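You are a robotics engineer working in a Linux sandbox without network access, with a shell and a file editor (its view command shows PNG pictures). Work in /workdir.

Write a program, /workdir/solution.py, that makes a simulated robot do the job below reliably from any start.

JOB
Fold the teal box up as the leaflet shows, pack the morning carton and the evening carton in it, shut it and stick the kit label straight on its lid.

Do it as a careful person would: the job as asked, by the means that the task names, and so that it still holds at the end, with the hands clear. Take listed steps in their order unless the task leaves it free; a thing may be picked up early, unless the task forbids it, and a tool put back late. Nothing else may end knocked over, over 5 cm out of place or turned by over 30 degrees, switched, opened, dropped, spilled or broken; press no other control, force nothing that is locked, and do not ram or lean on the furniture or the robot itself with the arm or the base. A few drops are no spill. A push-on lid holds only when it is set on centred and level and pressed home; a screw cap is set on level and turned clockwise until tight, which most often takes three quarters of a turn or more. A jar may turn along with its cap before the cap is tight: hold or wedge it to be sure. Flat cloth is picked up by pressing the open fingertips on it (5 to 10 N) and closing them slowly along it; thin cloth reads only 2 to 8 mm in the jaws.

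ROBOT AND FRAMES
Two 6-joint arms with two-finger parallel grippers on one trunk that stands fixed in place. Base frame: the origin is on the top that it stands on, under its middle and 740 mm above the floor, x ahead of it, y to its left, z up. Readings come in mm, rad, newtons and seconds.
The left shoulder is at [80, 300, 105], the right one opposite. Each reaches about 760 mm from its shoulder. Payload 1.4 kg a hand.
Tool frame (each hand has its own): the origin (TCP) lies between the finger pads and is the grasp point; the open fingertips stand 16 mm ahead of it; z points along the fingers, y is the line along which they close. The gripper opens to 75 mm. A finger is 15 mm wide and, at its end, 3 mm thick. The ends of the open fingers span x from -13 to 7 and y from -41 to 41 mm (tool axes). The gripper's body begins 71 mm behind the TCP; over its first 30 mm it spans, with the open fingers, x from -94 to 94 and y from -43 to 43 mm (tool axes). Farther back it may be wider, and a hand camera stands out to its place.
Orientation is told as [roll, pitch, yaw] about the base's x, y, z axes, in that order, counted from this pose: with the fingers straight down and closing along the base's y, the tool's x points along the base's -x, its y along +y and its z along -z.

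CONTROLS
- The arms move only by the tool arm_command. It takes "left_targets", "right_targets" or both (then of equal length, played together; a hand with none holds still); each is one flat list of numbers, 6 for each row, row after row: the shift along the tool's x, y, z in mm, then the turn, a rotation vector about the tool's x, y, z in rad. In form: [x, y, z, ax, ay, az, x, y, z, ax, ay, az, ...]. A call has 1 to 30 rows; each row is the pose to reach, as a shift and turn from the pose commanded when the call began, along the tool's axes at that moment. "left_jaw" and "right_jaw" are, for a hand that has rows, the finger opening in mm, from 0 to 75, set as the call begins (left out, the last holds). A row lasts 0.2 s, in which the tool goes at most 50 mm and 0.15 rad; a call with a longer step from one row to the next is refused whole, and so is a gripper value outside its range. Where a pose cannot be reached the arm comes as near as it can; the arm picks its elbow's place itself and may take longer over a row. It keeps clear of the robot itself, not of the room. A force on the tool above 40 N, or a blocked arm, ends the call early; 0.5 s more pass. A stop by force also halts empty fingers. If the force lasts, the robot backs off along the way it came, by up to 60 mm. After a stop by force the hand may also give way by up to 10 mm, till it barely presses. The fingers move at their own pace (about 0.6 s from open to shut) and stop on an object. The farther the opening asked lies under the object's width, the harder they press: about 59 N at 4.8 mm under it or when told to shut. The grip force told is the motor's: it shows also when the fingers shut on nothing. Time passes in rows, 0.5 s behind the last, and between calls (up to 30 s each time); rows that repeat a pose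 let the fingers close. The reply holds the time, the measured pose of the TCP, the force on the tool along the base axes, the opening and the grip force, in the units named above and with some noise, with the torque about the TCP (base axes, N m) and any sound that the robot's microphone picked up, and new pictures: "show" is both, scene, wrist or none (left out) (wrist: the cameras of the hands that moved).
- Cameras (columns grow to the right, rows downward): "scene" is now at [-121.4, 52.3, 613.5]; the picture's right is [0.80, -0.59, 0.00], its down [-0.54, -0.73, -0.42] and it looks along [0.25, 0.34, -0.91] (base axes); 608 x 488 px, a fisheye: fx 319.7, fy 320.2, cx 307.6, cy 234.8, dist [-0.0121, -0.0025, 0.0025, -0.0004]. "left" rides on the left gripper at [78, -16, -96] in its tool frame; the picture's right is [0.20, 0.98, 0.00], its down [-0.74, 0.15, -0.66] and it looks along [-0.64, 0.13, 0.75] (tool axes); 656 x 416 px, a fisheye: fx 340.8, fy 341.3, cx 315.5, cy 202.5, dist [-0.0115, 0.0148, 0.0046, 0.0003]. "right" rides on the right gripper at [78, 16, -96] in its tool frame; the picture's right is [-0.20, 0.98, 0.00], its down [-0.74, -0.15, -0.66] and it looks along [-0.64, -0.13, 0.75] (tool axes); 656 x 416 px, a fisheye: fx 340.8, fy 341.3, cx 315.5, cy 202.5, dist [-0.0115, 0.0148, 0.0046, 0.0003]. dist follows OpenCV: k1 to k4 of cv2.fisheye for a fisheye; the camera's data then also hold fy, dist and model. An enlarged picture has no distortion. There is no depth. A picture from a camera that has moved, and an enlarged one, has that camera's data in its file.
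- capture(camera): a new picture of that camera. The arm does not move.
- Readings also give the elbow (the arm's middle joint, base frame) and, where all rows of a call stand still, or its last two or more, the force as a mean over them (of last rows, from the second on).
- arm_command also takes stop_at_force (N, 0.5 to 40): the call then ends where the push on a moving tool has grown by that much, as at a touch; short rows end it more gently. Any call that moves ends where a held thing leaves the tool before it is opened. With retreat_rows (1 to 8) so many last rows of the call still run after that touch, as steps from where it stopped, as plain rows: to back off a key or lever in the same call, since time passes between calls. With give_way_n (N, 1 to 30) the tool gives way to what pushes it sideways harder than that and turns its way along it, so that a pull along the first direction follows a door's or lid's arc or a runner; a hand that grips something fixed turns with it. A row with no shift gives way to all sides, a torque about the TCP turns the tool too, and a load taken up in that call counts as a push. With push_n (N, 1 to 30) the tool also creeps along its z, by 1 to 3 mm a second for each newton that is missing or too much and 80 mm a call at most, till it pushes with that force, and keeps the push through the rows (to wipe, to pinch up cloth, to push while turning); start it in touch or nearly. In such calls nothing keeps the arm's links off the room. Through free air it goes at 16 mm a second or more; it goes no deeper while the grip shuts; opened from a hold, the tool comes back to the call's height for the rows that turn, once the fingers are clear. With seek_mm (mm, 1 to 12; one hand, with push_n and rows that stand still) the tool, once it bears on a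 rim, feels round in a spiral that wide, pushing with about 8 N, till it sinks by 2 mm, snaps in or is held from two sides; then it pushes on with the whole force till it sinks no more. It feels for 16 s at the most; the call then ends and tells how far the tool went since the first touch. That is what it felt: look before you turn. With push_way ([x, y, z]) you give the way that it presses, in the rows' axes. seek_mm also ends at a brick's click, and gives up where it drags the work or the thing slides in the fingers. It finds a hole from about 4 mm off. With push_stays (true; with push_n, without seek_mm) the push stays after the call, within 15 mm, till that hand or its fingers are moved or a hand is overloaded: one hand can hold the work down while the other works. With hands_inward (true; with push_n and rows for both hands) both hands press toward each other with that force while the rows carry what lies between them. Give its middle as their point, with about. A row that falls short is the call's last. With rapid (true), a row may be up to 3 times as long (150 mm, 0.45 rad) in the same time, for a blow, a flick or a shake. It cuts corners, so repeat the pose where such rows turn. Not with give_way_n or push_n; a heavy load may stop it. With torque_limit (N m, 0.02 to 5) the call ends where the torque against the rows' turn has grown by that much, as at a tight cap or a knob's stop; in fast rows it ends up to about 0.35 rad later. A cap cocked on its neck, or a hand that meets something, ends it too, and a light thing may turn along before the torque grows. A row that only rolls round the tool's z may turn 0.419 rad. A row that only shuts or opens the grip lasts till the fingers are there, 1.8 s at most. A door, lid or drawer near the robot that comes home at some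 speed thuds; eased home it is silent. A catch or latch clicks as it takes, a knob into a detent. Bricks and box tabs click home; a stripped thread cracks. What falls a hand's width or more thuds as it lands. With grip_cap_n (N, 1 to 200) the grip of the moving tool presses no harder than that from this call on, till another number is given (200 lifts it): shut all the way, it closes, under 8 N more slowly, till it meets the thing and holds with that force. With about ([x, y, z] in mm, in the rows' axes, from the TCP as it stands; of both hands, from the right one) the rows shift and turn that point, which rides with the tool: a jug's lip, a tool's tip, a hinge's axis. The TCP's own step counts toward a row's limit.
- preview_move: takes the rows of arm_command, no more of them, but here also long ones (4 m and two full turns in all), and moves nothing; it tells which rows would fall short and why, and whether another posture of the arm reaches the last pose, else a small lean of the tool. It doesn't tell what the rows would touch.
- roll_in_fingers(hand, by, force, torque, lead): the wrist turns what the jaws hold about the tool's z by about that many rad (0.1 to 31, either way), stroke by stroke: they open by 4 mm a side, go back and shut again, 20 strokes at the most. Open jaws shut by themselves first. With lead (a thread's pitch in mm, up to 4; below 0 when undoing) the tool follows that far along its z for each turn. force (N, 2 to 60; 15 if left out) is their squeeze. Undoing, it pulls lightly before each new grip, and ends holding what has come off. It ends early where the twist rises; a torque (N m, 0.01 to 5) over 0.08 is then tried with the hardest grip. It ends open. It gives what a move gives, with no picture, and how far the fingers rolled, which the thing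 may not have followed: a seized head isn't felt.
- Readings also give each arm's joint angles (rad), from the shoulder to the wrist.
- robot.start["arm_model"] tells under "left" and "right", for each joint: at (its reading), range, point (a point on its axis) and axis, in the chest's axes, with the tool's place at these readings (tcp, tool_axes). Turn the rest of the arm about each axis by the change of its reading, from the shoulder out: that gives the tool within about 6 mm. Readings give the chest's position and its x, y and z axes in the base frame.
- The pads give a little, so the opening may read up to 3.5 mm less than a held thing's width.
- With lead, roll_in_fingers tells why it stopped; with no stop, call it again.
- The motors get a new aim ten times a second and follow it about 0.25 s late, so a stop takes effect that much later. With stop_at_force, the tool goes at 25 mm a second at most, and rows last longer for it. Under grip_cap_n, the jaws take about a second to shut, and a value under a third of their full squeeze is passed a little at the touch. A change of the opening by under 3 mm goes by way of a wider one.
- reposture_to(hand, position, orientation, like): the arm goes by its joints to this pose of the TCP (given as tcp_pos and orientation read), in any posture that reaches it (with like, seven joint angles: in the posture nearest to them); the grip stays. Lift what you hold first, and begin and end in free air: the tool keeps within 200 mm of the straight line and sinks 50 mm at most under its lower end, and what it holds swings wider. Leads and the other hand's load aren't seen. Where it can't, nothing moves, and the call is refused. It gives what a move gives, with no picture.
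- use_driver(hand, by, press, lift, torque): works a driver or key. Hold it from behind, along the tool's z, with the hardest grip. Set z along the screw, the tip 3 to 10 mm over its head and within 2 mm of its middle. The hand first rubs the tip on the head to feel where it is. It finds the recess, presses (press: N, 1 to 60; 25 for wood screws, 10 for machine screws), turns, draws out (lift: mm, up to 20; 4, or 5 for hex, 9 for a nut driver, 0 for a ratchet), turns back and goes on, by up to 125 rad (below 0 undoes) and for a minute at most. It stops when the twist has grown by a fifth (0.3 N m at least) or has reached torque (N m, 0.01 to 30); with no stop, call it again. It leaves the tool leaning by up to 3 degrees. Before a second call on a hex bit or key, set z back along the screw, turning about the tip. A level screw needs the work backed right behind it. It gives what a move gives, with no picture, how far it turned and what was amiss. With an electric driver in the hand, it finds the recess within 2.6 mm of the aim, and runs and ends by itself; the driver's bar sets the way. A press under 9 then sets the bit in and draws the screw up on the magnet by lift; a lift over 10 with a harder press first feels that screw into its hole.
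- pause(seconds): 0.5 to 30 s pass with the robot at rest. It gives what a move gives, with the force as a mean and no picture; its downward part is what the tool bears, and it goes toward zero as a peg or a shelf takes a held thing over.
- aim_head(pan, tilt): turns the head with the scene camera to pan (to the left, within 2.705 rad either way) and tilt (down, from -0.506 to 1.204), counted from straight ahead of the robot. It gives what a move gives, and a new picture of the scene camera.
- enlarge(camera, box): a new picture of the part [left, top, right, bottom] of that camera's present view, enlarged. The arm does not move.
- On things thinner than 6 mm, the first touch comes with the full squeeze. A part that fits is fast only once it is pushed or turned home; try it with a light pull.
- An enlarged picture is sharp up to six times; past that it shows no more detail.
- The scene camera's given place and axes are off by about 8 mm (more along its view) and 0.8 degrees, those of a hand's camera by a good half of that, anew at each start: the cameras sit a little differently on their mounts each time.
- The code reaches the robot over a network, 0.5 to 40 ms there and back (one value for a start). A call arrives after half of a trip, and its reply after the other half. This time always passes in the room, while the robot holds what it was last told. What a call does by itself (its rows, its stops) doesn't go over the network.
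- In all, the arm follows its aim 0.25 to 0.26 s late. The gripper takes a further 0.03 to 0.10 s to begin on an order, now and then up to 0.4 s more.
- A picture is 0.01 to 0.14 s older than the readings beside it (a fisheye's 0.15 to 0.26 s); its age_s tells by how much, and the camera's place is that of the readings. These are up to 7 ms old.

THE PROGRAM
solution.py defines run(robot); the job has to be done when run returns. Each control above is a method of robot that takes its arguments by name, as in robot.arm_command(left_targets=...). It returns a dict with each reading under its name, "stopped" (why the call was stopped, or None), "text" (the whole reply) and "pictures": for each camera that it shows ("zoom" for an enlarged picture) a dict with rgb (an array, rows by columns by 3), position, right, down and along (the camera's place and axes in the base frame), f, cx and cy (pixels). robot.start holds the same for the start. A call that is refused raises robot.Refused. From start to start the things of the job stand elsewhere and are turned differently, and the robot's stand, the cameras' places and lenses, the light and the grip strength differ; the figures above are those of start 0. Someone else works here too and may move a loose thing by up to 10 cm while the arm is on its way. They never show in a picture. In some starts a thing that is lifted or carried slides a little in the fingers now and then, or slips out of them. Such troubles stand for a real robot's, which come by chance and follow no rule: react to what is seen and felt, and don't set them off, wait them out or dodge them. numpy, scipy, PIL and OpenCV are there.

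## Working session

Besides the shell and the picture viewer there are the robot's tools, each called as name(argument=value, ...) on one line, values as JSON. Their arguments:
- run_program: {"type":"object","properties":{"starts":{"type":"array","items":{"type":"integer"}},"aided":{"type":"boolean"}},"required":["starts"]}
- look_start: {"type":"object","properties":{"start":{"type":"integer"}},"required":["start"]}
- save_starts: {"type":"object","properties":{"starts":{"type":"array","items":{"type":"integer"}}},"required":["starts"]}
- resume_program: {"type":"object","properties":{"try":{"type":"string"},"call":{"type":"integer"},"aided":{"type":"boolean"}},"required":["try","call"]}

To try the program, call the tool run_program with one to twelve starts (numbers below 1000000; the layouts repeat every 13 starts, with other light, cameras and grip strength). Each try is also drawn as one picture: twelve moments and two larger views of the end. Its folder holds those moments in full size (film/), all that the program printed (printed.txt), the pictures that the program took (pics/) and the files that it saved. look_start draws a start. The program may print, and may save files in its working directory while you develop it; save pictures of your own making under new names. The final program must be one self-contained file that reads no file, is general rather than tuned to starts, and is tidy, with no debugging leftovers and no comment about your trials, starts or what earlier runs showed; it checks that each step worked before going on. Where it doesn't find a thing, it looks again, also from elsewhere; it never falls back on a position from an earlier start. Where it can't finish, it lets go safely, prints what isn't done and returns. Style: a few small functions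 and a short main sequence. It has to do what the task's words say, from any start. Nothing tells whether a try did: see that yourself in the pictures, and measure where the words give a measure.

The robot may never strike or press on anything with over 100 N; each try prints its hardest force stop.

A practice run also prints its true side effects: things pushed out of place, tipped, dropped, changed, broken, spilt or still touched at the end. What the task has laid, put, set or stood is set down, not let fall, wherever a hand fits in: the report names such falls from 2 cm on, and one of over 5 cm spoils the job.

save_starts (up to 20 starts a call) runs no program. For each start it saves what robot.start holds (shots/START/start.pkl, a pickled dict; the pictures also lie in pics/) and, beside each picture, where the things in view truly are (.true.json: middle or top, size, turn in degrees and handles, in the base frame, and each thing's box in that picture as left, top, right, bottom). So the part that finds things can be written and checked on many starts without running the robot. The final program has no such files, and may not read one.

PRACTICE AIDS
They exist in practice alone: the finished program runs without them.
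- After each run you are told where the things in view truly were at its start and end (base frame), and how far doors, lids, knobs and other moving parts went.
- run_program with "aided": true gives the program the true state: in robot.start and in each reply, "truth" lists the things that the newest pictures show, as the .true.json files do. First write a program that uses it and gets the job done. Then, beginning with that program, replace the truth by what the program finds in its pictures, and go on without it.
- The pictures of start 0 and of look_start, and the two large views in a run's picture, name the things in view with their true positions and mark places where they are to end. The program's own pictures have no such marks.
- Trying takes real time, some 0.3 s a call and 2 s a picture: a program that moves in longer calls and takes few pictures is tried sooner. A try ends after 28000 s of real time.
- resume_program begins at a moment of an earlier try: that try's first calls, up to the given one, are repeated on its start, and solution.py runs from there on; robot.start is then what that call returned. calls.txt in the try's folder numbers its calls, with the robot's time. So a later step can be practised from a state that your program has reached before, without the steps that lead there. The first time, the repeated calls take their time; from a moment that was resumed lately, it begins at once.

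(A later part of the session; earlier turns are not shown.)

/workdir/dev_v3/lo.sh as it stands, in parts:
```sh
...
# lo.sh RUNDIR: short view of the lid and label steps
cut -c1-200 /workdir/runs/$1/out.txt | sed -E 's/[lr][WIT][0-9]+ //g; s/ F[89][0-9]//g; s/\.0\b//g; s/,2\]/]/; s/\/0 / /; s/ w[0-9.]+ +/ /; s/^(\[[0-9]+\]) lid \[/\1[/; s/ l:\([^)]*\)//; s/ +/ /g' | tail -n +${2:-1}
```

run_program(starts=[63,76,69,84,65,78,68,81,75,88], aided=true)

```text
start 63: the program ran to its end; ended at 399 s after 211 calls; force stops 0; side effects: tk label is still touched; picture: runs/085_start63/film.png
truly, at the start (base frame, mm): teal box middle [128.0, -96.0, 2.0], turned -88.0 degrees; morning carton middle [9.0, 159.0, 9.0], turned -96.0 degrees; teal box inside top [132.0, -96.0, 3.0], turned -88.0 degrees; evening carton middle [277.0, 137.0, 9.0], turned 154.0 degrees; kit label middle [185.0, -477.0, 75.0], turned -90.0 degrees; box leaflet middle [454.0, -314.0, 133.0], turned -103.0 degrees; teal box right lid wing middle [292.0, -188.0, 2.0], turned to 0.0 degrees (shut 90.0, open 0.0); teal box right back ear middle [212.0, -200.0, 2.0], turned to 0.0 degrees (shut 90.0, open 0.0); teal box right inner wall middle [135.0, -279.0, 2.0], turned to -0.0 degrees (shut 90.0, open 0.0); label feeder middle [225.0, -477.0, 38.0], turned -90.0 degrees; teal box right wall top middle [134.0, -247.0, 2.0], turned to -0.0 degrees (shut 90.0, open 0.0); teal box right outer wall middle [133.0, -214.0, 2.0], turned to -0.0 degrees (shut 90.0, open 0.0); teal box lid middle [288.0, -89.0, 2.0], turned to -0.0 degrees (shut 90.0, open 0.0); teal box tuck flap middle [364.0, -86.0, 2.0], turned to -0.0 degrees (shut 90.0, open 0.0); teal box back wall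 middle [209.0, -93.0, 2.0], turned to -0.0 degrees (shut 90.0, open 0.0); teal box right front ear middle [53.0, -207.0, 2.0], turned to -0.0 degrees (shut 90.0, open 0.0)
truly, at the end (base frame, mm): teal box middle [122.0, -43.0, 2.0], turned -94.0 degrees; morning carton middle [9.0, 159.0, 9.0], turned -96.0 degrees; teal box inside top [126.0, -43.0, 3.0], turned -94.0 degrees; evening carton middle [277.0, 137.0, 9.0], turned 154.0 degrees; kit label middle [280.0, -92.0, 126.0], turned -74.0 degrees; teal box right lid wing middle [275.0, -153.0, 2.0], turned to 0.0 degrees (shut 90.0, open 0.0); teal box lid middle [282.0, -54.0, 2.0], turned to -0.0 degrees (shut 90.0, open 0.0); teal box right back ear middle [193.0, -156.0, 2.0], turned to 0.1 degrees (shut 90.0, open 0.0); teal box back wall middle [203.0, -49.0, 2.0], turned to 0.0 degrees (shut 90.0, open 0.0); teal box tuck flap middle [357.0, -60.0, 2.0], turned to 0.1 degrees (shut 90.0, open 0.0); teal box right outer wall middle [113.0, -160.0, 2.0], turned to 0.0 degrees (shut 90.0, open 0.0); teal box left lid wing middle [289.0, 44.0, 2.0], turned to 0.1 degrees (shut 90.0, open 0.0); teal box right wall top middle [111.0, -193.0, 2.0], turned to -0.0 degrees (shut 90.0, open 0.0); teal box left back ear middle [209.0, 59.0, 2.0], turned to 0.0 degrees (shut 90.0, open 0.0); teal box right inner wall middle [108.0, -225.0, 2.0], turned to -0.0 degrees (shut 90.0, open 0.0); teal box right front ear middle [35.0, -144.0, 2.0], turned to 0.0 degrees (shut 90.0, open 0.0)
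truly, parts that move: teal box right lid wing turns from 90 (shut) to 0 (open) degrees: 0 at the start, 0 to 2.9 on the way, 0 at the end; teal box right back ear turns from 90 (shut) to 0 (open) degrees: 0 at the start, 0 to 0.1 on the way, 0.1 at the end; teal box right inner wall turns from 90 (shut) to 0 (open) degrees: -0 at the start, -0 to -0 on the way, -0 at the end; teal box right wall top turns from 90 (shut) to 0 (open) degrees: -0 at the start, -0 to -0 on the way, -0 at the end; teal box right outer wall turns from 90 (shut) to 0 (open) degrees: -0 at the start, -0 to -0 on the way, 0 at the end; teal box lid turns from 90 (shut) to 0 (open) degrees: -0 at the start, -0.1 to 2.3 on the way, -0 at the end; teal box tuck flap turns from 90 (shut) to 0 (open) degrees: -0 at the start, -0 to 0.1 on the way, 0.1 at the end; teal box back wall turns from 90 (shut) to 0 (open) degrees: -0 at the start, -0 to 3.4 on the way, 0 at the end

start 76: the program ran to its end; ended at 396 s after 210 calls; force stops 0; side effects: none; picture: runs/085_start76/film.png
truly, at the start (base frame, mm): teal box middle [128.0, -96.0, 2.0], turned -88.0 degrees; morning carton middle [9.0, 159.0, 9.0], turned -96.0 degrees; teal box inside top [132.0, -96.0, 3.0], turned -88.0 degrees; evening carton middle [277.0, 137.0, 9.0], turned 154.0 degrees; kit label middle [185.0, -477.0, 75.0], turned -90.0 degrees; box leaflet middle [454.0, -314.0, 133.0], turned -103.0 degrees; teal box right lid wing middle [292.0, -188.0, 2.0], turned to 0.0 degrees (shut 90.0, open 0.0); teal box right back ear middle [212.0, -200.0, 2.0], turned to 0.0 degrees (shut 90.0, open 0.0); teal box right inner wall middle [135.0, -279.0, 2.0], turned to -0.0 degrees (shut 90.0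, open 0.0); label feeder middle [225.0, -477.0, 38.0], turned -90.0 degrees; teal box right wall top middle [134.0, -247.0, 2.0], turned to -0.0 degrees (shut 90.0, open 0.0); teal box right outer wall middle [133.0, -214.0, 2.0], turned to -0.0 degrees (shut 90.0, open 0.0); teal box lid middle [288.0, -89.0, 2.0], turned to -0.0 degrees (shut 90.0, open 0.0); teal box tuck flap middle [364.0, -86.0, 2.0], turned to -0.0 degrees (shut 90.0, open 0.0); teal box back wall middle [209.0, -93.0, 2.0], turned to -0.0 degrees (shut 90.0, open 0.0); teal box right front ear middle [53.0, -207.0, 2.0], turned to -0.0 degrees (shut 90.0, open 0.0)
truly, at the end (base frame, mm): teal box middle [125.0, -37.0, 2.0], turned -93.0 degrees; morning carton middle [9.0, 159.0, 9.0], turned -96.0 degrees; teal box inside top [129.0, -37.0, 3.0], turned -93.0 degrees; evening carton middle [277.0, 137.0, 9.0], turned 154.0 degrees; kit label middle [249.0, -460.0, 75.0], turned -56.0 degrees; box leaflet middle [454.0, -314.0, 133.0], turned -103.0 degrees; label feeder middle [226.0, -478.0, 38.0], turned -90.0 degrees; teal box right lid wing middle [279.0, -144.0, 2.0], turned to 0.0 degrees (shut 90.0, open 0.0); teal box right back ear middle [198.0, -148.0, 2.0], turned to 0.1 degrees (shut 90.0, open 0.0); teal box right inner wall middle [114.0, -219.0, 2.0], turned to -0.0 degrees (shut 90.0, open 0.0); teal box right wall top middle [116.0, -187.0, 2.0], turned to -0.0 degrees (shut 90.0, open 0.0); teal box left inner wall middle [135.0, 146.0, 2.0], turned to 0.0 degrees (shut 90.0, open 0.0); teal box right outer wall middle [118.0, -154.0, 2.0], turned to 0.0 degrees (shut 90.0, open 0.0); teal box left lid wing middle [291.0, 52.0, 2.0], turned to 0.1 degrees (shut 90.0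, open 0.0); teal box tuck flap middle [360.0, -50.0, 2.0], turned to 0.2 degrees (shut 90.0, open 0.0); teal box left wall top middle [133.0, 114.0, 2.0], turned to -0.1 degrees (shut 90.0, open 0.0)
truly, parts that move: teal box right lid wing turns from 90 (shut) to 0 (open) degrees: 0 at the start, 0 to 2.6 on the way, 0 at the end; teal box right back ear turns from 90 (shut) to 0 (open) degrees: 0 at the start, 0 to 0.1 on the way, 0.1 at the end; teal box right inner wall turns from 90 (shut) to 0 (open) degrees: -0 at the start, -0 to -0 on the way, -0 at the end; teal box right wall top turns from 90 (shut) to 0 (open) degrees: -0 at the start, -0 to -0 on the way, -0 at the end; teal box right outer wall turns from 90 (shut) to 0 (open) degrees: -0 at the start, -0 to -0 on the way, 0 at the end; teal box lid turns from 90 (shut) to 0 (open) degrees: -0 at the start, -0 to 2.4 on the way, -0 at the end; teal box tuck flap turns from 90 (shut) to 0 (open) degrees: -0 at the start, -0 to 0.2 on the way, 0.2 at the end; teal box back wall turns from 90 (shut) to 0 (open) degrees: -0 at the start, -0 to 3.2 on the way, 0 at the end

start 69: the program ran to its end; ended at 386 s after 206 calls; force stops 0; side effects: tk label is still touched; picture: runs/085_start69/film.png
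truly, at the start (base frame, mm): teal box middle [133.0, -89.0, 2.0], turned -75.0 degrees; morning carton middle [34.0, 162.0, 9.0], turned -162.0 degrees; teal box inside top [137.0, -88.0, 3.0], turned -75.0 degrees; evening carton middle [225.0, 220.0, 9.0], turned -73.0 degrees; kit label middle [243.0, -424.0, 75.0], turned -94.0 degrees; label feeder middle [283.0, -427.0, 38.0], turned -94.0 degrees; teal box right lid wing middle [314.0, -143.0, 2.0], turned to 0.0 degrees (shut 90.0, open 0.0); teal box right back ear middle [238.0, -173.0, 2.0], turned to 0.0 degrees (shut 90.0, open 0.0); teal box right inner wall middle [180.0, -266.0, 2.0], turned to -0.0 degrees (shut 90.0, open 0.0); teal box right wall top middle [172.0, -235.0, 2.0], turned to -0.0 degrees (shut 90.0, open 0.0); teal box right outer wall middle [163.0, -203.0, 2.0], turned to -0.0 degrees (shut 90.0, open 0.0); teal box tuck flap middle [362.0, -29.0, 2.0], turned to -0.0 degrees (shut 90.0, open 0.0); teal box lid middle [288.0, -48.0, 2.0], turned to -0.0 degrees (shut 90.0, open 0.0); teal box left lid wing middle [264.0, 47.0, 2.0], turned to 0.0 degrees (shut 90.0, open 0.0); box leaflet middle [503.0, -2.0, 133.0], turned -87.0 degrees; teal box back wall middle [212.0, -68.0, 2.0], turned to -0.0 degrees (shut 90.0, open 0.0)
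truly, at the end (base frame, mm): teal box middle [122.0, -83.0, 2.0], turned -87.0 degrees; morning carton middle [34.0, 162.0, 9.0], turned -162.0 degrees; teal box inside top [126.0, -83.0, 3.0], turned -87.0 degrees; evening carton middle [225.0, 220.0, 9.0], turned -73.0 degrees; kit label middle [279.0, -92.0, 120.0], turned -78.0 degrees; teal box lid middle [282.0, -75.0, 2.0], turned to -0.0 degrees (shut 90.0, open 0.0); teal box back wall middle [203.0, -79.0, 2.0], turned to 0.0 degrees (shut 90.0, open 0.0); teal box right lid wing middle [287.0, -173.0, 2.0], turned to 0.0 degrees (shut 90.0, open 0.0); teal box right back ear middle [207.0, -186.0, 2.0], turned to 0.1 degrees (shut 90.0, open 0.0); teal box tuck flap middle [358.0, -71.0, 2.0], turned to 0.2 degrees (shut 90.0, open 0.0); teal box left lid wing middle [277.0, 23.0, 2.0], turned to 0.1 degrees (shut 90.0, open 0.0); teal box left back ear middle [196.0, 28.0, 2.0], turned to 0.0 degrees (shut 90.0, open 0.0); teal box right outer wall middle [128.0, -201.0, 2.0], turned to 0.0 degrees (shut 90.0, open 0.0); teal box right wall top middle [130.0, -234.0, 2.0], turned to -0.1 degrees (shut 90.0, open 0.0); teal box left outer wall middle [116.0, 35.0, 2.0], turned to 0.0 degrees (shut 90.0, open 0.0); teal box right inner wall middle [131.0, -266.0, 2.0], turned to 0.0 degrees (shut 90.0, open 0.0)
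truly, parts that move: teal box right lid wing turns from 90 (shut) to 0 (open) degrees: 0 at the start, 0 to 2.7 on the way, 0 at the end; teal box right back ear turns from 90 (shut) to 0 (open) degrees: 0 at the start, 0 to 0.1 on the way, 0.1 at the end; teal box right inner wall turns from 90 (shut) to 0 (open) degrees: -0 at the start, -0 to -0 on the way, 0 at the end; teal box right wall top turns from 90 (shut) to 0 (open) degrees: -0 at the start, -0.1 to -0 on the way, -0.1 at the end; teal box right outer wall turns from 90 (shut) to 0 (open) degrees: -0 at the start, -0 to -0 on the way, 0 at the end; teal box tuck flap turns from 90 (shut) to 0 (open) degrees: -0 at the start, -0 to 0.2 on the way, 0.2 at the end; teal box lid turns from 90 (shut) to 0 (open) degrees: -0 at the start, -0.1 to 2.5 on the way, -0 at the end; teal box left lid wing turns from 90 (shut) to 0 (open) degrees: 0 at the start, 0 to 0.1 on the way, 0.1 at the end

start 84: the program ran to its end; ended at 120 s after 91 calls; force stops 0; side effects: none; picture: runs/085_start84/film.png
truly, at the start (base frame, mm): teal box middle [149.0, -120.0, 2.0], turned -121.0 degrees; morning carton middle [236.0, 274.0, 9.0], turned 45.0 degrees; teal box inside top [152.0, -122.0, 3.0], turned -121.0 degrees; evening carton middle [127.0, 210.0, 9.0], turned 85.0 degrees; kit label middle [195.0, -466.0, 75.0], turned -121.0 degrees; teal box tuck flap middle [351.0, -242.0, 2.0], turned to -0.0 degrees (shut 90.0, open 0.0); teal box lid middle [286.0, -203.0, 2.0], turned to -0.0 degrees (shut 90.0, open 0.0); teal box right lid wing middle [236.0, -287.0, 2.0], turned to 0.0 degrees (shut 90.0, open 0.0); teal box left lid wing middle [337.0, -119.0, 2.0], turned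 to 0.0 degrees (shut 90.0, open 0.0); box leaflet middle [506.0, -97.0, 133.0], turned -88.0 degrees; teal box back wall middle [219.0, -162.0, 2.0], turned to -0.0 degrees (shut 90.0, open 0.0); label feeder middle [229.0, -486.0, 38.0], turned -121.0 degrees; teal box right back ear middle [162.0, -253.0, 2.0], turned to 0.0 degrees (shut 90.0, open 0.0); teal box left back ear middle [273.0, -69.0, 2.0], turned to 0.0 degrees (shut 90.0, open 0.0); teal box left inner wall middle [244.0, 37.0, 2.0], turned to -0.0 degrees (shut 90.0, open 0.0); teal box right outer wall middle [88.0, -221.0, 2.0], turned to -0.0 degrees (shut 90.0, open 0.0)
truly, at the end (base frame, mm): teal box middle [113.0, -123.0, 2.0], turned -102.0 degrees; morning carton middle [236.0, 274.0, 9.0], turned 45.0 degrees; teal box inside top [117.0, -124.0, 3.0], turned -102.0 degrees; evening carton middle [127.0, 210.0, 9.0], turned 85.0 degrees; kit label middle [195.0, -466.0, 75.0], turned -121.0 degrees; teal box left front ear middle [57.0, -2.0, 2.0], turned to 0.0 degrees (shut 90.0, open 0.0); teal box left wall top middle [144.0, 25.0, 2.0], turned to -0.0 degrees (shut 90.0, open 0.0); teal box left outer wall middle [137.0, -8.0, 2.0], turned to 0.0 degrees (shut 90.0, open 0.0); teal box left inner wall middle [150.0, 56.0, 2.0], turned to 0.0 degrees (shut 90.0, open 0.0); teal box front wall middle [34.0, -107.0, 2.0], turned to -0.0 degrees (shut 90.0, open 0.0); teal box left back ear middle [213.0, -34.0, 2.0], turned to 0.0 degrees (shut 90.0, open 0.0); teal box back wall middle [193.0, -139.0, 2.0], turned to 0.0 degrees (shut 90.0, open 0.0); teal box left lid wing middle [290.0, -59.0, 2.0], turned to 0.0 degrees (shut 90.0, open 0.0); teal box right front ear middle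 [14.0, -213.0, 2.0], turned to 0.0 degrees (shut 90.0, open 0.0); teal box lid middle [271.0, -155.0, 2.0], turned to 0.0 degrees (shut 90.0, open 0.0); teal box right outer wall middle [90.0, -239.0, 2.0], turned to 0.0 degrees (shut 90.0, open 0.0)
truly, parts that move: teal box tuck flap turns from 90 (shut) to 0 (open) degrees: -0 at the start, -0 to -0 on the way, -0 at the end; teal box lid turns from 90 (shut) to 0 (open) degrees: -0 at the start, -0 to -0 on the way, 0 at the end; teal box right lid wing turns from 90 (shut) to 0 (open) degrees: 0 at the start, 0 to 0 on the way, 0 at the end; teal box left lid wing turns from 90 (shut) to 0 (open) degrees: 0 at the start, 0 to 0 on the way, 0 at the end; teal box back wall turns from 90 (shut) to 0 (open) degrees: -0 at the start, -0 to -0 on the way, 0 at the end; teal box right back ear turns from 90 (shut) to 0 (open) degrees: 0 at the start, 0 to 0 on the way, 0 at the end; teal box left back ear turns from 90 (shut) to 0 (open) degrees: 0 at the start, 0 to 0 on the way, 0 at the end; teal box left inner wall turns from 90 (shut) to 0 (open) degrees: -0 at the start, -0 to -0 on the way, 0 at the end

start 65: the program ran to its end; ended at 147 s after 114 calls; force stops 0; side effects: tk label is still touched; picture: runs/085_start65/film.png
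truly, at the start (base frame, mm): teal box middle [231.0, 252.0, 2.0], turned 76.0 degrees; morning carton middle [290.0, -126.0, 9.0], turned 3.0 degrees; teal box inside top [227.0, 253.0, 3.0], turned 76.0 degrees; evening carton middle [86.0, -130.0, 9.0], turned -33.0 degrees; kit label middle [52.0, 531.0, 75.0], turned 52.0 degrees; teal box right front ear middle [335.0, 337.0, 2.0], turned to -0.0 degrees (shut 90.0, open 0.0); teal box front wall middle [310.0, 233.0, 2.0], turned to 0.0 degrees (shut 90.0, open 0.0); teal box right outer wall middle [260.0, 367.0, 2.0], turned to -0.0 degrees (shut 90.0, open 0.0); teal box right wall top middle [268.0, 399.0, 2.0], turned to -0.0 degrees (shut 90.0, open 0.0); teal box right inner wall middle [276.0, 430.0, 2.0], turned to -0.0 degrees (shut 90.0, open 0.0); teal box left front ear middle [282.0, 129.0, 2.0], turned to -0.0 degrees (shut 90.0, open 0.0); teal box right back ear middle [180.0, 376.0, 2.0], turned to 0.0 degrees (shut 90.0, open 0.0); teal box back wall middle [153.0, 272.0, 2.0], turned to -0.0 degrees (shut 90.0, open 0.0); teal box left outer wall middle [203.0, 138.0, 2.0], turned to -0.0 degrees (shut 90.0, open 0.0); teal box left wall top middle [194.0, 106.0, 2.0], turned to -0.0 degrees (shut 90.0, open 0.0); teal box left back ear middle [128.0, 168.0, 2.0], turned to 0.0 degrees (shut 90.0, open 0.0)
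truly, at the end (base frame, mm): teal box middle [231.0, 252.0, 2.0], turned 76.0 degrees; morning carton middle [290.0, -126.0, 9.0], turned 3.0 degrees; evening carton middle [86.0, -130.0, 9.0], turned -33.0 degrees; kit label middle [271.0, 51.0, 107.0], turned -108.0 degrees; teal box left inner wall middle [187.0, 75.0, 2.0], turned to -0.0 degrees (shut 90.0, open 0.0); teal box left outer wall middle [203.0, 138.0, 2.0], turned to -0.0 degrees (shut 90.0, open 0.0); teal box left back ear middle [128.0, 168.0, 2.0], turned to 0.0 degrees (shut 90.0, open 0.0); teal box front wall middle [310.0, 233.0, 2.0], turned to 0.0 degrees (shut 90.0, open 0.0); teal box back wall middle [153.0, 272.0, 2.0], turned to -0.0 degrees (shut 90.0, open 0.0); teal box left lid wing middle [52.0, 196.0, 2.0], turned to 0.0 degrees (shut 90.0, open 0.0); teal box lid middle [76.0, 291.0, 2.0], turned to -0.0 degrees (shut 90.0, open 0.0); teal box right front ear middle [335.0, 337.0, 2.0], turned to -0.0 degrees (shut 90.0, open 0.0); teal box right outer wall middle [260.0, 367.0, 2.0], turned to -0.0 degrees (shut 90.0, open 0.0); teal box right back ear middle [180.0, 376.0, 2.0], turned to 0.0 degrees (shut 90.0, open 0.0); teal box right wall top middle [268.0, 399.0, 2.0], turned to -0.0 degrees (shut 90.0, open 0.0); teal box tuck flap middle [2.0, 310.0, 2.0], turned to -0.0 degrees (shut 90.0, open 0.0)
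truly, parts that move: teal box right front ear turns from 90 (shut) to 0 (open) degrees: -0 at the start, -0 to -0 on the way, -0 at the end; teal box front wall turns from 90 (shut) to 0 (open) degrees: 0 at the start, 0 to 0 on the way, 0 at the end; teal box right outer wall turns from 90 (shut) to 0 (open) degrees: -0 at the start, -0 to -0 on the way, -0 at the end; teal box right wall top turns from 90 (shut) to 0 (open) degrees: -0 at the start, -0 to -0 on the way, -0 at the end; teal box right inner wall turns from 90 (shut) to 0 (open) degrees: -0 at the start, -0 to -0 on the way, -0 at the end; teal box left front ear turns from 90 (shut) to 0 (open) degrees: -0 at the start, -0 to -0 on the way, -0 at the end; teal box right back ear turns from 90 (shut) to 0 (open) degrees: 0 at the start, 0 to 0 on the way, 0 at the end; teal box back wall turns from 90 (shut) to 0 (open) degrees: -0 at the start, -0 to -0 on the way, -0 at the end

start 78: the program ran to its end; ended at 215 s after 157 calls; force stops 0; side effects: tk label on the floor; picture: runs/085_start78/film.png
truly, at the start (base frame, mm): teal box middle [231.0, 252.0, 2.0], turned 76.0 degrees; morning carton middle [290.0, -126.0, 9.0], turned 3.0 degrees; teal box inside top [227.0, 253.0, 3.0], turned 76.0 degrees; evening carton middle [86.0, -130.0, 9.0], turned -33.0 degrees; kit label middle [52.0, 531.0, 75.0], turned 52.0 degrees; teal box right front ear middle [335.0, 337.0, 2.0], turned to -0.0 degrees (shut 90.0, open 0.0); teal box front wall middle [310.0, 233.0, 2.0], turned to 0.0 degrees (shut 90.0, open 0.0); teal box right outer wall middle [260.0, 367.0, 2.0], turned to -0.0 degrees (shut 90.0, open 0.0); teal box right wall top middle [268.0, 399.0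, 2.0], turned to -0.0 degrees (shut 90.0, open 0.0); teal box right inner wall middle [276.0, 430.0, 2.0], turned to -0.0 degrees (shut 90.0, open 0.0); teal box left front ear middle [282.0, 129.0, 2.0], turned to -0.0 degrees (shut 90.0, open 0.0); teal box right back ear middle [180.0, 376.0, 2.0], turned to 0.0 degrees (shut 90.0, open 0.0); teal box back wall middle [153.0, 272.0, 2.0], turned to -0.0 degrees (shut 90.0, open 0.0); teal box left outer wall middle [203.0, 138.0, 2.0], turned to -0.0 degrees (shut 90.0, open 0.0); teal box left wall top middle [194.0, 106.0, 2.0], turned to -0.0 degrees (shut 90.0, open 0.0); teal box left back ear middle [128.0, 168.0, 2.0], turned to 0.0 degrees (shut 90.0, open 0.0)
truly, at the end (base frame, mm): teal box middle [231.0, 252.0, 2.0], turned 76.0 degrees; morning carton middle [290.0, -126.0, 9.0], turned 3.0 degrees; teal box inside top [227.0, 253.0, 3.0], turned 76.0 degrees; evening carton middle [86.0, -130.0, 9.0], turned -33.0 degrees; teal box right front ear middle [335.0, 337.0, 2.0], turned to -0.0 degrees (shut 90.0, open 0.0); teal box right wall top middle [268.0, 399.0, 2.0], turned to -0.0 degrees (shut 90.0, open 0.0); teal box right inner wall middle [276.0, 430.0, 2.0], turned to -0.0 degrees (shut 90.0, open 0.0); teal box right outer wall middle [260.0, 367.0, 2.0], turned to -0.0 degrees (shut 90.0, open 0.0); teal box right back ear middle [180.0, 376.0, 2.0], turned to 0.0 degrees (shut 90.0, open 0.0); teal box front wall middle [310.0, 233.0, 2.0], turned to 0.0 degrees (shut 90.0, open 0.0); teal box back wall middle [153.0, 272.0, 2.0], turned to -0.0 degrees (shut 90.0, open 0.0); teal box right lid wing middle [100.0, 387.0, 2.0], turned to 0.0 degrees (shut 90.0, open 0.0); teal box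 left front ear middle [282.0, 129.0, 2.0], turned to -0.0 degrees (shut 90.0, open 0.0); teal box lid middle [76.0, 291.0, 2.0], turned to -0.0 degrees (shut 90.0, open 0.0); teal box left outer wall middle [203.0, 138.0, 2.0], turned to -0.0 degrees (shut 90.0, open 0.0); teal box left back ear middle [128.0, 168.0, 2.0], turned to 0.0 degrees (shut 90.0, open 0.0)
truly, parts that move: teal box right front ear turns from 90 (shut) to 0 (open) degrees: -0 at the start, -0 to -0 on the way, -0 at the end; teal box front wall turns from 90 (shut) to 0 (open) degrees: 0 at the start, 0 to 0 on the way, 0 at the end; teal box right outer wall turns from 90 (shut) to 0 (open) degrees: -0 at the start, -0 to -0 on the way, -0 at the end; teal box right wall top turns from 90 (shut) to 0 (open) degrees: -0 at the start, -0 to -0 on the way, -0 at the end; teal box right inner wall turns from 90 (shut) to 0 (open) degrees: -0 at the start, -0 to -0 on the way, -0 at the end; teal box left front ear turns from 90 (shut) to 0 (open) degrees: -0 at the start, -0 to -0 on the way, -0 at the end; teal box right back ear turns from 90 (shut) to 0 (open) degrees: 0 at the start, 0 to 0 on the way, 0 at the end; teal box back wall turns from 90 (shut) to 0 (open) degrees: -0 at the start, -0 to -0 on the way, -0 at the end

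start 68: the program ran to its end; ended at 144 s after 112 calls; force stops 0; side effects: tk label is still touched; picture: runs/085_start68/film.png
truly, at the start (base frame, mm): teal box middle [187.0, 137.0, 2.0], turned 58.0 degrees; morning carton middle [224.0, -156.0, 9.0], turned -128.0 degrees; teal box inside top [184.0, 139.0, 3.0], turned 58.0 degrees; evening carton middle [43.0, -148.0, 9.0], turned 5.0 degrees; kit label middle [146.0, 476.0, 75.0], turned 88.0 degrees; teal box right inner wall middle [284.0, 292.0, 2.0], turned to -0.0 degrees (shut 90.0, open 0.0); teal box right wall top middle [267.0, 265.0, 2.0], turned to -0.0 degrees (shut 90.0, open 0.0); teal box right front ear middle [312.0, 186.0, 2.0], turned to -0.0 degrees (shut 90.0, open 0.0); teal box right outer wall middle [250.0, 237.0, 2.0], turned to -0.0 degrees (shut 90.0, open 0.0); teal box right back ear middle [177.0, 270.0, 2.0], turned to 0.0 degrees (shut 90.0, open 0.0); teal box front wall middle [255.0, 94.0, 2.0], turned to 0.0 degrees (shut 90.0, open 0.0); teal box right lid wing middle [103.0, 306.0, 2.0], turned to 0.0 degrees (shut 90.0, open 0.0); teal box back wall middle [118.0, 180.0, 2.0], turned to -0.0 degrees (shut 90.0, open 0.0); label feeder middle [106.0, 478.0, 38.0], turned 88.0 degrees; teal box left front ear middle [197.0, 4.0, 2.0], turned to -0.0 degrees (shut 90.0, open 0.0); teal box lid middle [51.0, 222.0, 2.0], turned to -0.0 degrees (shut 90.0, open 0.0)
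truly, at the end (base frame, mm): teal box middle [187.0, 137.0, 2.0], turned 58.0 degrees; morning carton middle [224.0, -156.0, 9.0], turned -128.0 degrees; teal box inside top [184.0, 139.0, 3.0], turned 58.0 degrees; evening carton middle [43.0, -148.0, 9.0], turned 5.0 degrees; kit label middle [264.0, 54.0, 124.0], turned -103.0 degrees; teal box front wall middle [255.0, 94.0, 2.0], turned to 0.0 degrees (shut 90.0, open 0.0); teal box left front ear middle [197.0, 4.0, 2.0], turned to -0.0 degrees (shut 90.0, open 0.0); teal box left outer wall middle [124.0, 37.0, 2.0], turned to -0.0 degrees (shut 90.0, open 0.0); teal box left wall top middle [107.0, 9.0, 2.0], turned to -0.0 degrees (shut 90.0, open 0.0); teal box back wall middle [118.0, 180.0, 2.0], turned to -0.0 degrees (shut 90.0, open 0.0); teal box right outer wall middle [250.0, 237.0, 2.0], turned to -0.0 degrees (shut 90.0, open 0.0); teal box left inner wall middle [90.0, -18.0, 2.0], turned to -0.0 degrees (shut 90.0, open 0.0); teal box left back ear middle [63.0, 88.0, 2.0], turned to 0.0 degrees (shut 90.0, open 0.0); teal box right back ear middle [177.0, 270.0, 2.0], turned to 0.0 degrees (shut 90.0, open 0.0); teal box right inner wall middle [284.0, 292.0, 2.0], turned to -0.0 degrees (shut 90.0, open 0.0); teal box lid middle [51.0, 222.0, 2.0], turned to -0.0 degrees (shut 90.0, open 0.0)
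truly, parts that move: teal box right inner wall turns from 90 (shut) to 0 (open) degrees: -0 at the start, -0 to -0 on the way, -0 at the end; teal box right wall top turns from 90 (shut) to 0 (open) degrees: -0 at the start, -0 to -0 on the way, -0 at the end; teal box right front ear turns from 90 (shut) to 0 (open) degrees: -0 at the start, -0 to -0 on the way, -0 at the end; teal box right outer wall turns from 90 (shut) to 0 (open) degrees: -0 at the start, -0 to -0 on the way, -0 at the end; teal box right back ear turns from 90 (shut) to 0 (open) degrees: 0 at the start, 0 to 0 on the way, 0 at the end; teal box front wall turns from 90 (shut) to 0 (open) degrees: 0 at the start, 0 to 0 on the way, 0 at the end; teal box right lid wing turns from 90 (shut) to 0 (open) degrees: 0 at the start, 0 to 0 on the way, 0 at the end; teal box back wall turns from 90 (shut) to 0 (open) degrees: -0 at the start, -0 to -0 on the way, -0 at the end

start 81: the program ran to its end; ended at 149 s after 112 calls; force stops 0; side effects: tk label is still touched; picture: runs/085_start81/film.png
truly, at the start (base frame, mm): teal box middle [187.0, 137.0, 2.0], turned 58.0 degrees; morning carton middle [224.0, -156.0, 9.0], turned -128.0 degrees; teal box inside top [184.0, 139.0, 3.0], turned 58.0 degrees; evening carton middle [43.0, -148.0, 9.0], turned 5.0 degrees; kit label middle [146.0, 476.0, 75.0], turned 88.0 degrees; teal box right inner wall middle [284.0, 292.0, 2.0], turned to -0.0 degrees (shut 90.0, open 0.0); teal box right wall top middle [267.0, 265.0, 2.0], turned to -0.0 degrees (shut 90.0, open 0.0); teal box right front ear middle [312.0, 186.0, 2.0], turned to -0.0 degrees (shut 90.0, open 0.0); teal box right outer wall middle [250.0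, 237.0, 2.0], turned to -0.0 degrees (shut 90.0, open 0.0); teal box right back ear middle [177.0, 270.0, 2.0], turned to 0.0 degrees (shut 90.0, open 0.0); teal box front wall middle [255.0, 94.0, 2.0], turned to 0.0 degrees (shut 90.0, open 0.0); teal box right lid wing middle [103.0, 306.0, 2.0], turned to 0.0 degrees (shut 90.0, open 0.0); teal box back wall middle [118.0, 180.0, 2.0], turned to -0.0 degrees (shut 90.0, open 0.0); label feeder middle [106.0, 478.0, 38.0], turned 88.0 degrees; teal box left front ear middle [197.0, 4.0, 2.0], turned to -0.0 degrees (shut 90.0, open 0.0); teal box lid middle [51.0, 222.0, 2.0], turned to -0.0 degrees (shut 90.0, open 0.0)
truly, at the end (base frame, mm): teal box middle [187.0, 137.0, 2.0], turned 58.0 degrees; morning carton middle [224.0, -156.0, 9.0], turned -128.0 degrees; evening carton middle [43.0, -148.0, 9.0], turned 5.0 degrees; kit label middle [257.0, 50.0, 119.0], turned -106.0 degrees; teal box front wall middle [255.0, 94.0, 2.0], turned to 0.0 degrees (shut 90.0, open 0.0); teal box left front ear middle [197.0, 4.0, 2.0], turned to -0.0 degrees (shut 90.0, open 0.0); teal box left outer wall middle [124.0, 37.0, 2.0], turned to -0.0 degrees (shut 90.0, open 0.0); teal box left wall top middle [107.0, 9.0, 2.0], turned to -0.0 degrees (shut 90.0, open 0.0); teal box back wall middle [118.0, 180.0, 2.0], turned to -0.0 degrees (shut 90.0, open 0.0); teal box left back ear middle [63.0, 88.0, 2.0], turned to 0.0 degrees (shut 90.0, open 0.0); teal box left inner wall middle [90.0, -18.0, 2.0], turned to -0.0 degrees (shut 90.0, open 0.0); teal box right back ear middle [177.0, 270.0, 2.0], turned to 0.0 degrees (shut 90.0, open 0.0); teal box right inner wall middle [284.0, 292.0, 2.0], turned to -0.0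 degrees (shut 90.0, open 0.0); teal box lid middle [51.0, 222.0, 2.0], turned to -0.0 degrees (shut 90.0, open 0.0); teal box left lid wing middle [-1.0, 139.0, 2.0], turned to 0.0 degrees (shut 90.0, open 0.0); teal box right lid wing middle [103.0, 306.0, 2.0], turned to 0.0 degrees (shut 90.0, open 0.0)
truly, parts that move: teal box right inner wall turns from 90 (shut) to 0 (open) degrees: -0 at the start, -0 to -0 on the way, -0 at the end; teal box right wall top turns from 90 (shut) to 0 (open) degrees: -0 at the start, -0 to -0 on the way, -0 at the end; teal box right front ear turns from 90 (shut) to 0 (open) degrees: -0 at the start, -0 to -0 on the way, -0 at the end; teal box right outer wall turns from 90 (shut) to 0 (open) degrees: -0 at the start, -0 to -0 on the way, -0 at the end; teal box right back ear turns from 90 (shut) to 0 (open) degrees: 0 at the start, 0 to 0 on the way, 0 at the end; teal box front wall turns from 90 (shut) to 0 (open) degrees: 0 at the start, 0 to 0 on the way, 0 at the end; teal box right lid wing turns from 90 (shut) to 0 (open) degrees: 0 at the start, 0 to 0 on the way, 0 at the end; teal box back wall turns from 90 (shut) to 0 (open) degrees: -0 at the start, -0 to -0 on the way, -0 at the end

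start 75: the program ran to its end; ended at 116 s after 98 calls; force stops 0; side effects: tk label is still touched; picture: runs/085_start75/film.png
truly, at the start (base frame, mm): teal box middle [262.0, -20.0, 2.0], turned 93.0 degrees; morning carton middle [205.0, -449.0, 9.0], turned 78.0 degrees; teal box inside top [258.0, -20.0, 3.0], turned 93.0 degrees; evening carton middle [261.0, -321.0, 9.0], turned 141.0 degrees; kit label middle [266.0, 375.0, 75.0], turned 127.0 degrees; label feeder middle [234.0, 351.0, 38.0], turned 127.0 degrees; teal box left inner wall middle [273.0, -202.0, 2.0], turned to -0.0 degrees (shut 90.0, open 0.0); teal box left wall top middle [271.0, -170.0, 2.0], turned to -0.0 degrees (shut 90.0, open 0.0); teal box left front ear middle [348.0, -122.0, 2.0], turned to -0.0 degrees (shut 90.0, open 0.0); teal box right inner wall middle [251.0, 163.0, 2.0], turned to -0.0 degrees (shut 90.0, open 0.0); teal box left outer wall middle [269.0, -138.0, 2.0], turned to -0.0 degrees (shut 90.0, open 0.0); teal box right front ear middle [335.0, 92.0, 2.0], turned to -0.0 degrees (shut 90.0, open 0.0); teal box right wall top middle [253.0, 131.0, 2.0], turned to -0.0 degrees (shut 90.0, open 0.0); teal box right outer wall middle [255.0, 98.0, 2.0], turned to -0.0 degrees (shut 90.0, open 0.0); teal box left back ear middle [189.0, -132.0, 2.0], turned to 0.0 degrees (shut 90.0, open 0.0); teal box front wall middle [342.0, -15.0, 2.0], turned to 0.0 degrees (shut 90.0, open 0.0)
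truly, at the end (base frame, mm): teal box middle [262.0, -20.0, 2.0], turned 93.0 degrees; morning carton middle [205.0, -449.0, 9.0], turned 78.0 degrees; teal box inside top [258.0, -20.0, 3.0], turned 93.0 degrees; evening carton middle [261.0, -321.0, 9.0], turned 141.0 degrees; kit label middle [273.0, 60.0, 95.0], turned 98.0 degrees; teal box right front ear middle [335.0, 92.0, 2.0], turned to -0.0 degrees (shut 90.0, open 0.0); teal box right outer wall middle [255.0, 98.0, 2.0], turned to -0.0 degrees (shut 90.0, open 0.0); teal box right wall top middle [253.0, 131.0, 2.0], turned to -0.0 degrees (shut 90.0, open 0.0); teal box right inner wall middle [251.0, 163.0, 2.0], turned to -0.0 degrees (shut 90.0, open 0.0); teal box front wall middle [342.0, -15.0, 2.0], turned to 0.0 degrees (shut 90.0, open 0.0); teal box right back ear middle [176.0, 83.0, 2.0], turned to 0.0 degrees (shut 90.0, open 0.0); teal box back wall middle [181.0, -25.0, 2.0], turned to -0.0 degrees (shut 90.0, open 0.0); teal box right lid wing middle [96.0, 69.0, 2.0], turned to 0.0 degrees (shut 90.0, open 0.0); teal box left front ear middle [348.0, -122.0, 2.0], turned to -0.0 degrees (shut 90.0, open 0.0); teal box left outer wall middle [269.0, -138.0, 2.0], turned to -0.0 degrees (shut 90.0, open 0.0); teal box lid middle [102.0, -29.0, 2.0], turned to -0.0 degrees (shut 90.0, open 0.0)
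truly, parts that move: teal box left inner wall turns from 90 (shut) to 0 (open) degrees: -0 at the start, -0 to -0 on the way, -0 at the end; teal box left wall top turns from 90 (shut) to 0 (open) degrees: -0 at the start, -0 to -0 on the way, -0 at the end; teal box left front ear turns from 90 (shut) to 0 (open) degrees: -0 at the start, -0 to -0 on the way, -0 at the end; teal box right inner wall turns from 90 (shut) to 0 (open) degrees: -0 at the start, -0 to -0 on the way, -0 at the end; teal box left outer wall turns from 90 (shut) to 0 (open) degrees: -0 at the start, -0 to -0 on the way, -0 at the end; teal box right front ear turns from 90 (shut) to 0 (open) degrees: -0 at the start, -0 to -0 on the way, -0 at the end; teal box right wall top turns from 90 (shut) to 0 (open) degrees: -0 at the start, -0 to -0 on the way, -0 at the end; teal box right outer wall turns from 90 (shut) to 0 (open) degrees: -0 at the start, -0 to -0 on the way, -0 at the end

start 88: the program ran to its end; ended at 143 s after 112 calls; force stops 0; side effects: tk label is still touched; picture: runs/085_start88/film.png
truly, at the start (base frame, mm): teal box middle [262.0, -20.0, 2.0], turned 93.0 degrees; morning carton middle [205.0, -449.0, 9.0], turned 78.0 degrees; teal box inside top [258.0, -20.0, 3.0], turned 93.0 degrees; evening carton middle [261.0, -321.0, 9.0], turned 141.0 degrees; kit label middle [266.0, 375.0, 75.0], turned 127.0 degrees; label feeder middle [234.0, 351.0, 38.0], turned 127.0 degrees; teal box left inner wall middle [273.0, -202.0, 2.0], turned to -0.0 degrees (shut 90.0, open 0.0); teal box left wall top middle [271.0, -170.0, 2.0], turned to -0.0 degrees (shut 90.0, open 0.0); teal box left front ear middle [348.0, -122.0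, 2.0], turned to -0.0 degrees (shut 90.0, open 0.0); teal box right inner wall middle [251.0, 163.0, 2.0], turned to -0.0 degrees (shut 90.0, open 0.0); teal box left outer wall middle [269.0, -138.0, 2.0], turned to -0.0 degrees (shut 90.0, open 0.0); teal box right front ear middle [335.0, 92.0, 2.0], turned to -0.0 degrees (shut 90.0, open 0.0); teal box right wall top middle [253.0, 131.0, 2.0], turned to -0.0 degrees (shut 90.0, open 0.0); teal box right outer wall middle [255.0, 98.0, 2.0], turned to -0.0 degrees (shut 90.0, open 0.0); teal box left back ear middle [189.0, -132.0, 2.0], turned to 0.0 degrees (shut 90.0, open 0.0); teal box front wall middle [342.0, -15.0, 2.0], turned to 0.0 degrees (shut 90.0, open 0.0)
truly, at the end (base frame, mm): teal box middle [262.0, -20.0, 2.0], turned 93.0 degrees; morning carton middle [205.0, -449.0, 9.0], turned 78.0 degrees; teal box inside top [258.0, -20.0, 3.0], turned 93.0 degrees; evening carton middle [261.0, -321.0, 9.0], turned 141.0 degrees; kit label middle [272.0, 53.0, 95.0], turned 122.0 degrees; teal box right front ear middle [335.0, 92.0, 2.0], turned to -0.0 degrees (shut 90.0, open 0.0); teal box right outer wall middle [255.0, 98.0, 2.0], turned to -0.0 degrees (shut 90.0, open 0.0); teal box right wall top middle [253.0, 131.0, 2.0], turned to -0.0 degrees (shut 90.0, open 0.0); teal box right inner wall middle [251.0, 163.0, 2.0], turned to -0.0 degrees (shut 90.0, open 0.0); teal box front wall middle [342.0, -15.0, 2.0], turned to 0.0 degrees (shut 90.0, open 0.0); teal box right back ear middle [176.0, 83.0, 2.0], turned to 0.0 degrees (shut 90.0, open 0.0); teal box back wall middle [181.0, -25.0, 2.0], turned to -0.0 degrees (shut 90.0, open 0.0); teal box right lid wing middle [96.0, 69.0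, 2.0], turned to 0.0 degrees (shut 90.0, open 0.0); teal box left front ear middle [348.0, -122.0, 2.0], turned to -0.0 degrees (shut 90.0, open 0.0); teal box left outer wall middle [269.0, -138.0, 2.0], turned to -0.0 degrees (shut 90.0, open 0.0); teal box lid middle [102.0, -29.0, 2.0], turned to -0.0 degrees (shut 90.0, open 0.0)
truly, parts that move: teal box left inner wall turns from 90 (shut) to 0 (open) degrees: -0 at the start, -0 to -0 on the way, -0 at the end; teal box left wall top turns from 90 (shut) to 0 (open) degrees: -0 at the start, -0 to -0 on the way, -0 at the end; teal box left front ear turns from 90 (shut) to 0 (open) degrees: -0 at the start, -0 to -0 on the way, -0 at the end; teal box right inner wall turns from 90 (shut) to 0 (open) degrees: -0 at the start, -0 to -0 on the way, -0 at the end; teal box left outer wall turns from 90 (shut) to 0 (open) degrees: -0 at the start, -0 to -0 on the way, -0 at the end; teal box right front ear turns from 90 (shut) to 0 (open) degrees: -0 at the start, -0 to -0 on the way, -0 at the end; teal box right wall top turns from 90 (shut) to 0 (open) degrees: -0 at the start, -0 to -0 on the way, -0 at the end; teal box right outer wall turns from 90 (shut) to 0 (open) degrees: -0 at the start, -0 to -0 on the way, -0 at the end
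```

```bash
cd /workdir/runs; grep -H POKE 085_*/out.txt | sed 's/085_start//; s/\/out.txt:POKE//' | sort -k2,2n -s | cut -c1-110; for s in 085_*; do echo "-- $s"; grep -E 'grasp|closing|taken|held|Error|Trouble' $s/out.txt | sed -E 's/ [lr]:\(.*\) w/ w/; s/box\[.*//; s/\.0\b//g; s/ +/ /g; s/ B[0-9]+.*//; s/^\[[0-9]+\] (closing )?//; s/[][(),]//g; s/ w[0-9.]+ *$//' | cut -c1-80 | tr '\n' '|'; echo; done
```

```text
63 0 {} HELD z2.1 F5.2/-4.8 r-1 z13 3.1/2.0/2.1 0.0/0.6/1.4
69 0 {} HELD z2.5 F4.9/-2.9 r-1 z14 3.5/2.2/2.4 -0.0/0.5/1.3
76 0 {} HELD z2.5 F4.7/-2.1 r-1 z13 2.9/1.8/1.6 0.1/0.6/1.4
63 1 {'force': 3} HELD z1.9 F2.7/-3.0 r-1 z14 3.3/2.0/1.7 -0.0/0.3/1.4
69 1 {'force': 3} HELD z2.1 F2.6/-3.0 r-1 z14 3.5/2.1/1.6 -0.0/0.4/1.4
76 1 {'force': 3} HELD z2.1 F2.9/-2.2 r-2 z13 3.2/1.8/1.8 -0.0/0.2/1.3
63 2 {'force': 9} HELD z2.5 F8.4/-4.6 r1 z12 2.5/2.0/2.1 0.0/0.6/1.4
69 2 {'force': 9} HELD z2.8 F8.1/-1.5 r2 z15 3.0/2.5/2.1 -0.0/0.5/1.3
76 2 {'force': 9} HELD z2.8 F8.0/-2.4 r2 z14 2.9/2.3/1.7 0.0/0.5/1.4
63 3 {'u': 0} slip z4.7 F4.4/-4.9 r-30 z8 0.0/-0.0/-0.0 0.0/-0.0/-0.0
69 3 {'u': 0} slip z5.1 F4.4/-4.8 r-36 z5 0.0/-0.0/-0.0 0.0/-0.0/-0.0
76 3 {'u': 0} slip z4.7 F4.6/-6.5 r-30 z6 0.0/-0.0/-0.0 0.0/-0.0/-0.0
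63 4 {'u': 16} HELD z2.4 F5.7/-4.7 r-2 z14 3.1/2.1/2.0 0.0/0.6/1.4
69 4 {'u': 16} HELD z2.2 F4.9/-2.0 r-1 z13 3.1/2.0/1.7 -0.0/0.5/1.4
76 4 {'u': 16} HELD z2.6 F5.0/-2.5 r-0 z13 2.9/1.9/1.7 -0.0/0.5/1.4
63 5 {'u': 26} slip z2.5 F6.3/-4.8 r-36 z15 0.0/-0.0/-0.0 0.0/-0.0/-0.0
69 5 {'u': 26} slip z2.4 F5.2/-1.9 r-36 z13 -0.0/0.5/0.8 0.0/0.5/0.8
76 5 {'u': 26} HELD z2.7 F5.3/-2.8 r-0 z13 2.6/1.8/1.8 -0.0/0.2/1.3
63 6 {'lean': 12} HELD z1.9 F5.0/-3.2 r-0 z12 2.9/1.9/1.9 -0.0/0.4/1.3
69 6 {'lean': 12} HELD z1.9 F4.7/-2.3 r-1 z13 3.1/2.0/2.0 -0.0/0.3/1.4
76 6 {'lean': 12} HELD z2.2 F4.9/-2.2 r0 z14 3.0/2.0/2.1 -0.0/0.4/1.3
63 7 {'lean': 48} HELD z2.8 F4.8/-2.7 r-1 z15 3.4/2.3/1.8 0.1/0.6/1.4
69 7 {'lean': 48} HELD z2.8 F4.8/-2.0 r-1 z14 3.3/2.1/1.9 -0.0/0.5/1.4
76 7 {'lean': 48} HELD z2.4 F4.9/-3.3 r-1 z13 3.0/1.9/1.8 0.1/0.7/1.4
63 8 {'x': 116} HELD z2.3 F5.2/-4.6 r-1 z13 2.7/1.9/2.9 -0.0/0.5/1.3
69 8 {'x': 116} HELD z2.5 F4.9/-2.5 r-0 z14 2.9/2.0/2.7 0.0/0.6/1.3
76 8 {'x': 116} HELD z2.5 F4.9/-3.9 r-1 z13 2.8/1.9/2.6 0.1/0.6/1.4
63 9 {'first': 1.2} HELD z2.2 F5.1/-4.7 r-1 z13 3.2/2.0/1.9 -0.0/0.4/1.3
69 9 {'first': 1.2} HELD z2.5 F4.8/-1.7 r-1 z14 3.2/2.1/1.8 -0.0/0.5/1.4
76 9 {'first': 1.2} HELD z2.4 F5.1/-4.4 r-0 z13 3.0/1.9/2.3 -0.0/0.5/1.3
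63 10 {'down': 6} HELD z2.6 F5.0/-7.5 r-1 z12 3.0/1.9/1.9 0.1/0.7/1.4
69 10 {'down': 6} HELD z3.4 F4.9/-7.4 r-1 z14 3.3/2.1/1.7 0.1/0.6/1.4
76 10 {'down': 6} HELD z2.9 F4.8/-5.8 r-1 z13 3.1/1.9/1.6 0.0/0.6/1.4
63 11 {'u': -7} slip z11.6 F5.2/-11.3 r-24 z9 0.0/-0.0/0.0 0.0/-0.1/0.1
69 11 {'u': -7} slip z12.5 F4.6/-10.4 r-18 z9 0.0/-0.0/0.0 0.0/0.0/0.0
76 11 {'u': -7} slip z11.9 F5.6/-10.4 r-21 z9 0.0/-0.0/0.0 0.0/0.0/0.0
63 12 {'force': 9, 'down': 5, 'keep': 1} HELD z3.2 F8.1/-6.8 r0 z13 2.7/2.1/2.0 -0.0/0.5/1.3
69 12 {'force': 9, 'down': 5, 'keep': 1} HELD z3.7 F8.0/-5.0 r1 z13 2.7/2.0/1.7 0.0/0.5/1.4
76 12 {'force': 9, 'down': 5, 'keep': 1} HELD z3.4 F8.2/-7.9 r1 z14 3.0/2.4/2.1 0.0/0.6/1.4
-- 085_start63
grasp 41 15 right  10.5 -30.5 30.  31 |188 -477 88 -90 0|190 -477 89 -90 0|192 -477 90 -90 1|195 -477 91 -90 2|188 -477 91 -90 14|187 -468 89 -72 14|taken 185 -475 117 -71 58|held  10.8 -22. 18.3 tilt 51 |
-- 085_start65
grasp 64 18 left -14. -31.2 -40.  55 |52 533 85 52 0|50 535 88 52 0|49 537 89 52 0|48 538 90 52 0|52 540 87 39 6|55 540 87 34 12|taken 50 538 118 33 39|held -12.7 -41.1 -25.  tilt 60 |
-- 085_start68
grasp 61 15 left -15. -32.3 -60.  49 |145 477 84 88 0|144 477 89 88 0|144 477 89 88 19|143 477 90 88 21|143 477 90 88 21|145 481 89 78 26|taken 144 473 122 76 38|held -10.7 -33.4 -53.8 tilt 51 |
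-- 085_start69
grasp 61 15 right  10.5 -30.5 30.  51 |245 -424 84 -94 0|246 -424 86 -94 1|248 -424 88 -94 0|250 -424 90 -94 1|252 -421 86 -88 12|252 -420 87 -86 13|taken 252 -426 115 -85 40|held  9. -30.8 24.3 tilt 51 |
-- 085_start75
grasp 57 14 left  15. -33. 90. 41 |265 371 87 127 0|266 367 87 127 0|266 367 88 127 0|266 366 90 126 1|268 365 85 128 5|268 364 85 131 7|taken 260 369 119 135 50|held  17.3 -26.2 84.1 tilt 60 |
-- 085_start76
grasp 41 15 right  10.5 -30.5 30.  31 |191 -477 90 -90 0|199 -477 92 -90 8|199 -477 93 -90 17|248 -459 76 -55 1|248 -459 76 -55 1|248 -459 76 -55 1|taken 248 -459 76 -55 1|grasp 42 15 right  10.5 -30.5 30.  31 |grasp 50 5 right -15. -33. -90. 50 |249 -460 75 -56 0|249 -460 75 -56 0|249 -460 75 -56 0|249 -460 75 -56 0|249 -460 75 -56 0|249 -460 75 -56 0|taken 249 -460 75 -56 0|
-- 085_start78
grasp 64 18 left -14. -31.2 -40.  55 |50 535 88 52 0|47 539 91 52 0|45 539 91 52 0|45 539 91 52 1|44 539 93 52 10|51 547 92 34 17|taken 52 536 118 23 61|grasp 62 18 left -14. -31.2 -40.  50 | arm poses spot camera = approachrig "label" lambda label: label_grasprig label| raise Troublecomplaint|whole.Trouble: not to be seen: label|
-- 085_start81
grasp 61 18 left -15. -31.8 -50.  41 |144 477 88 88 0|139 477 91 88 0|141 477 96 88 33|138 480 97 77 23|138 481 97 76 24|139 484 97 69 27|taken 140 476 133 66 50|held -14.3 -28.7 -34.2 tilt 60 |
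-- 085_start84
 raise Troublewhy|whole.Trouble: a pose was out of reach|
-- 085_start88
grasp 57 14 left  15. -33. 90. 42 |259 367 90 127 0|255 366 90 127 0|255 366 89 127 0|255 366 89 127 0|266 375 75 127 0|266 375 75 127 0|taken 266 375 75 127 0|grasp 57 14 left  15. -33. 90. 42 |260 367 90 127 0|255 366 92 126 8|253 357 95 132 20|254 353 97 142 23|259 351 97 159 28|262 353 97 164 38|taken 251 356 134 168 49|held  1.1 -28.7 60.9 tilt 60 |
```

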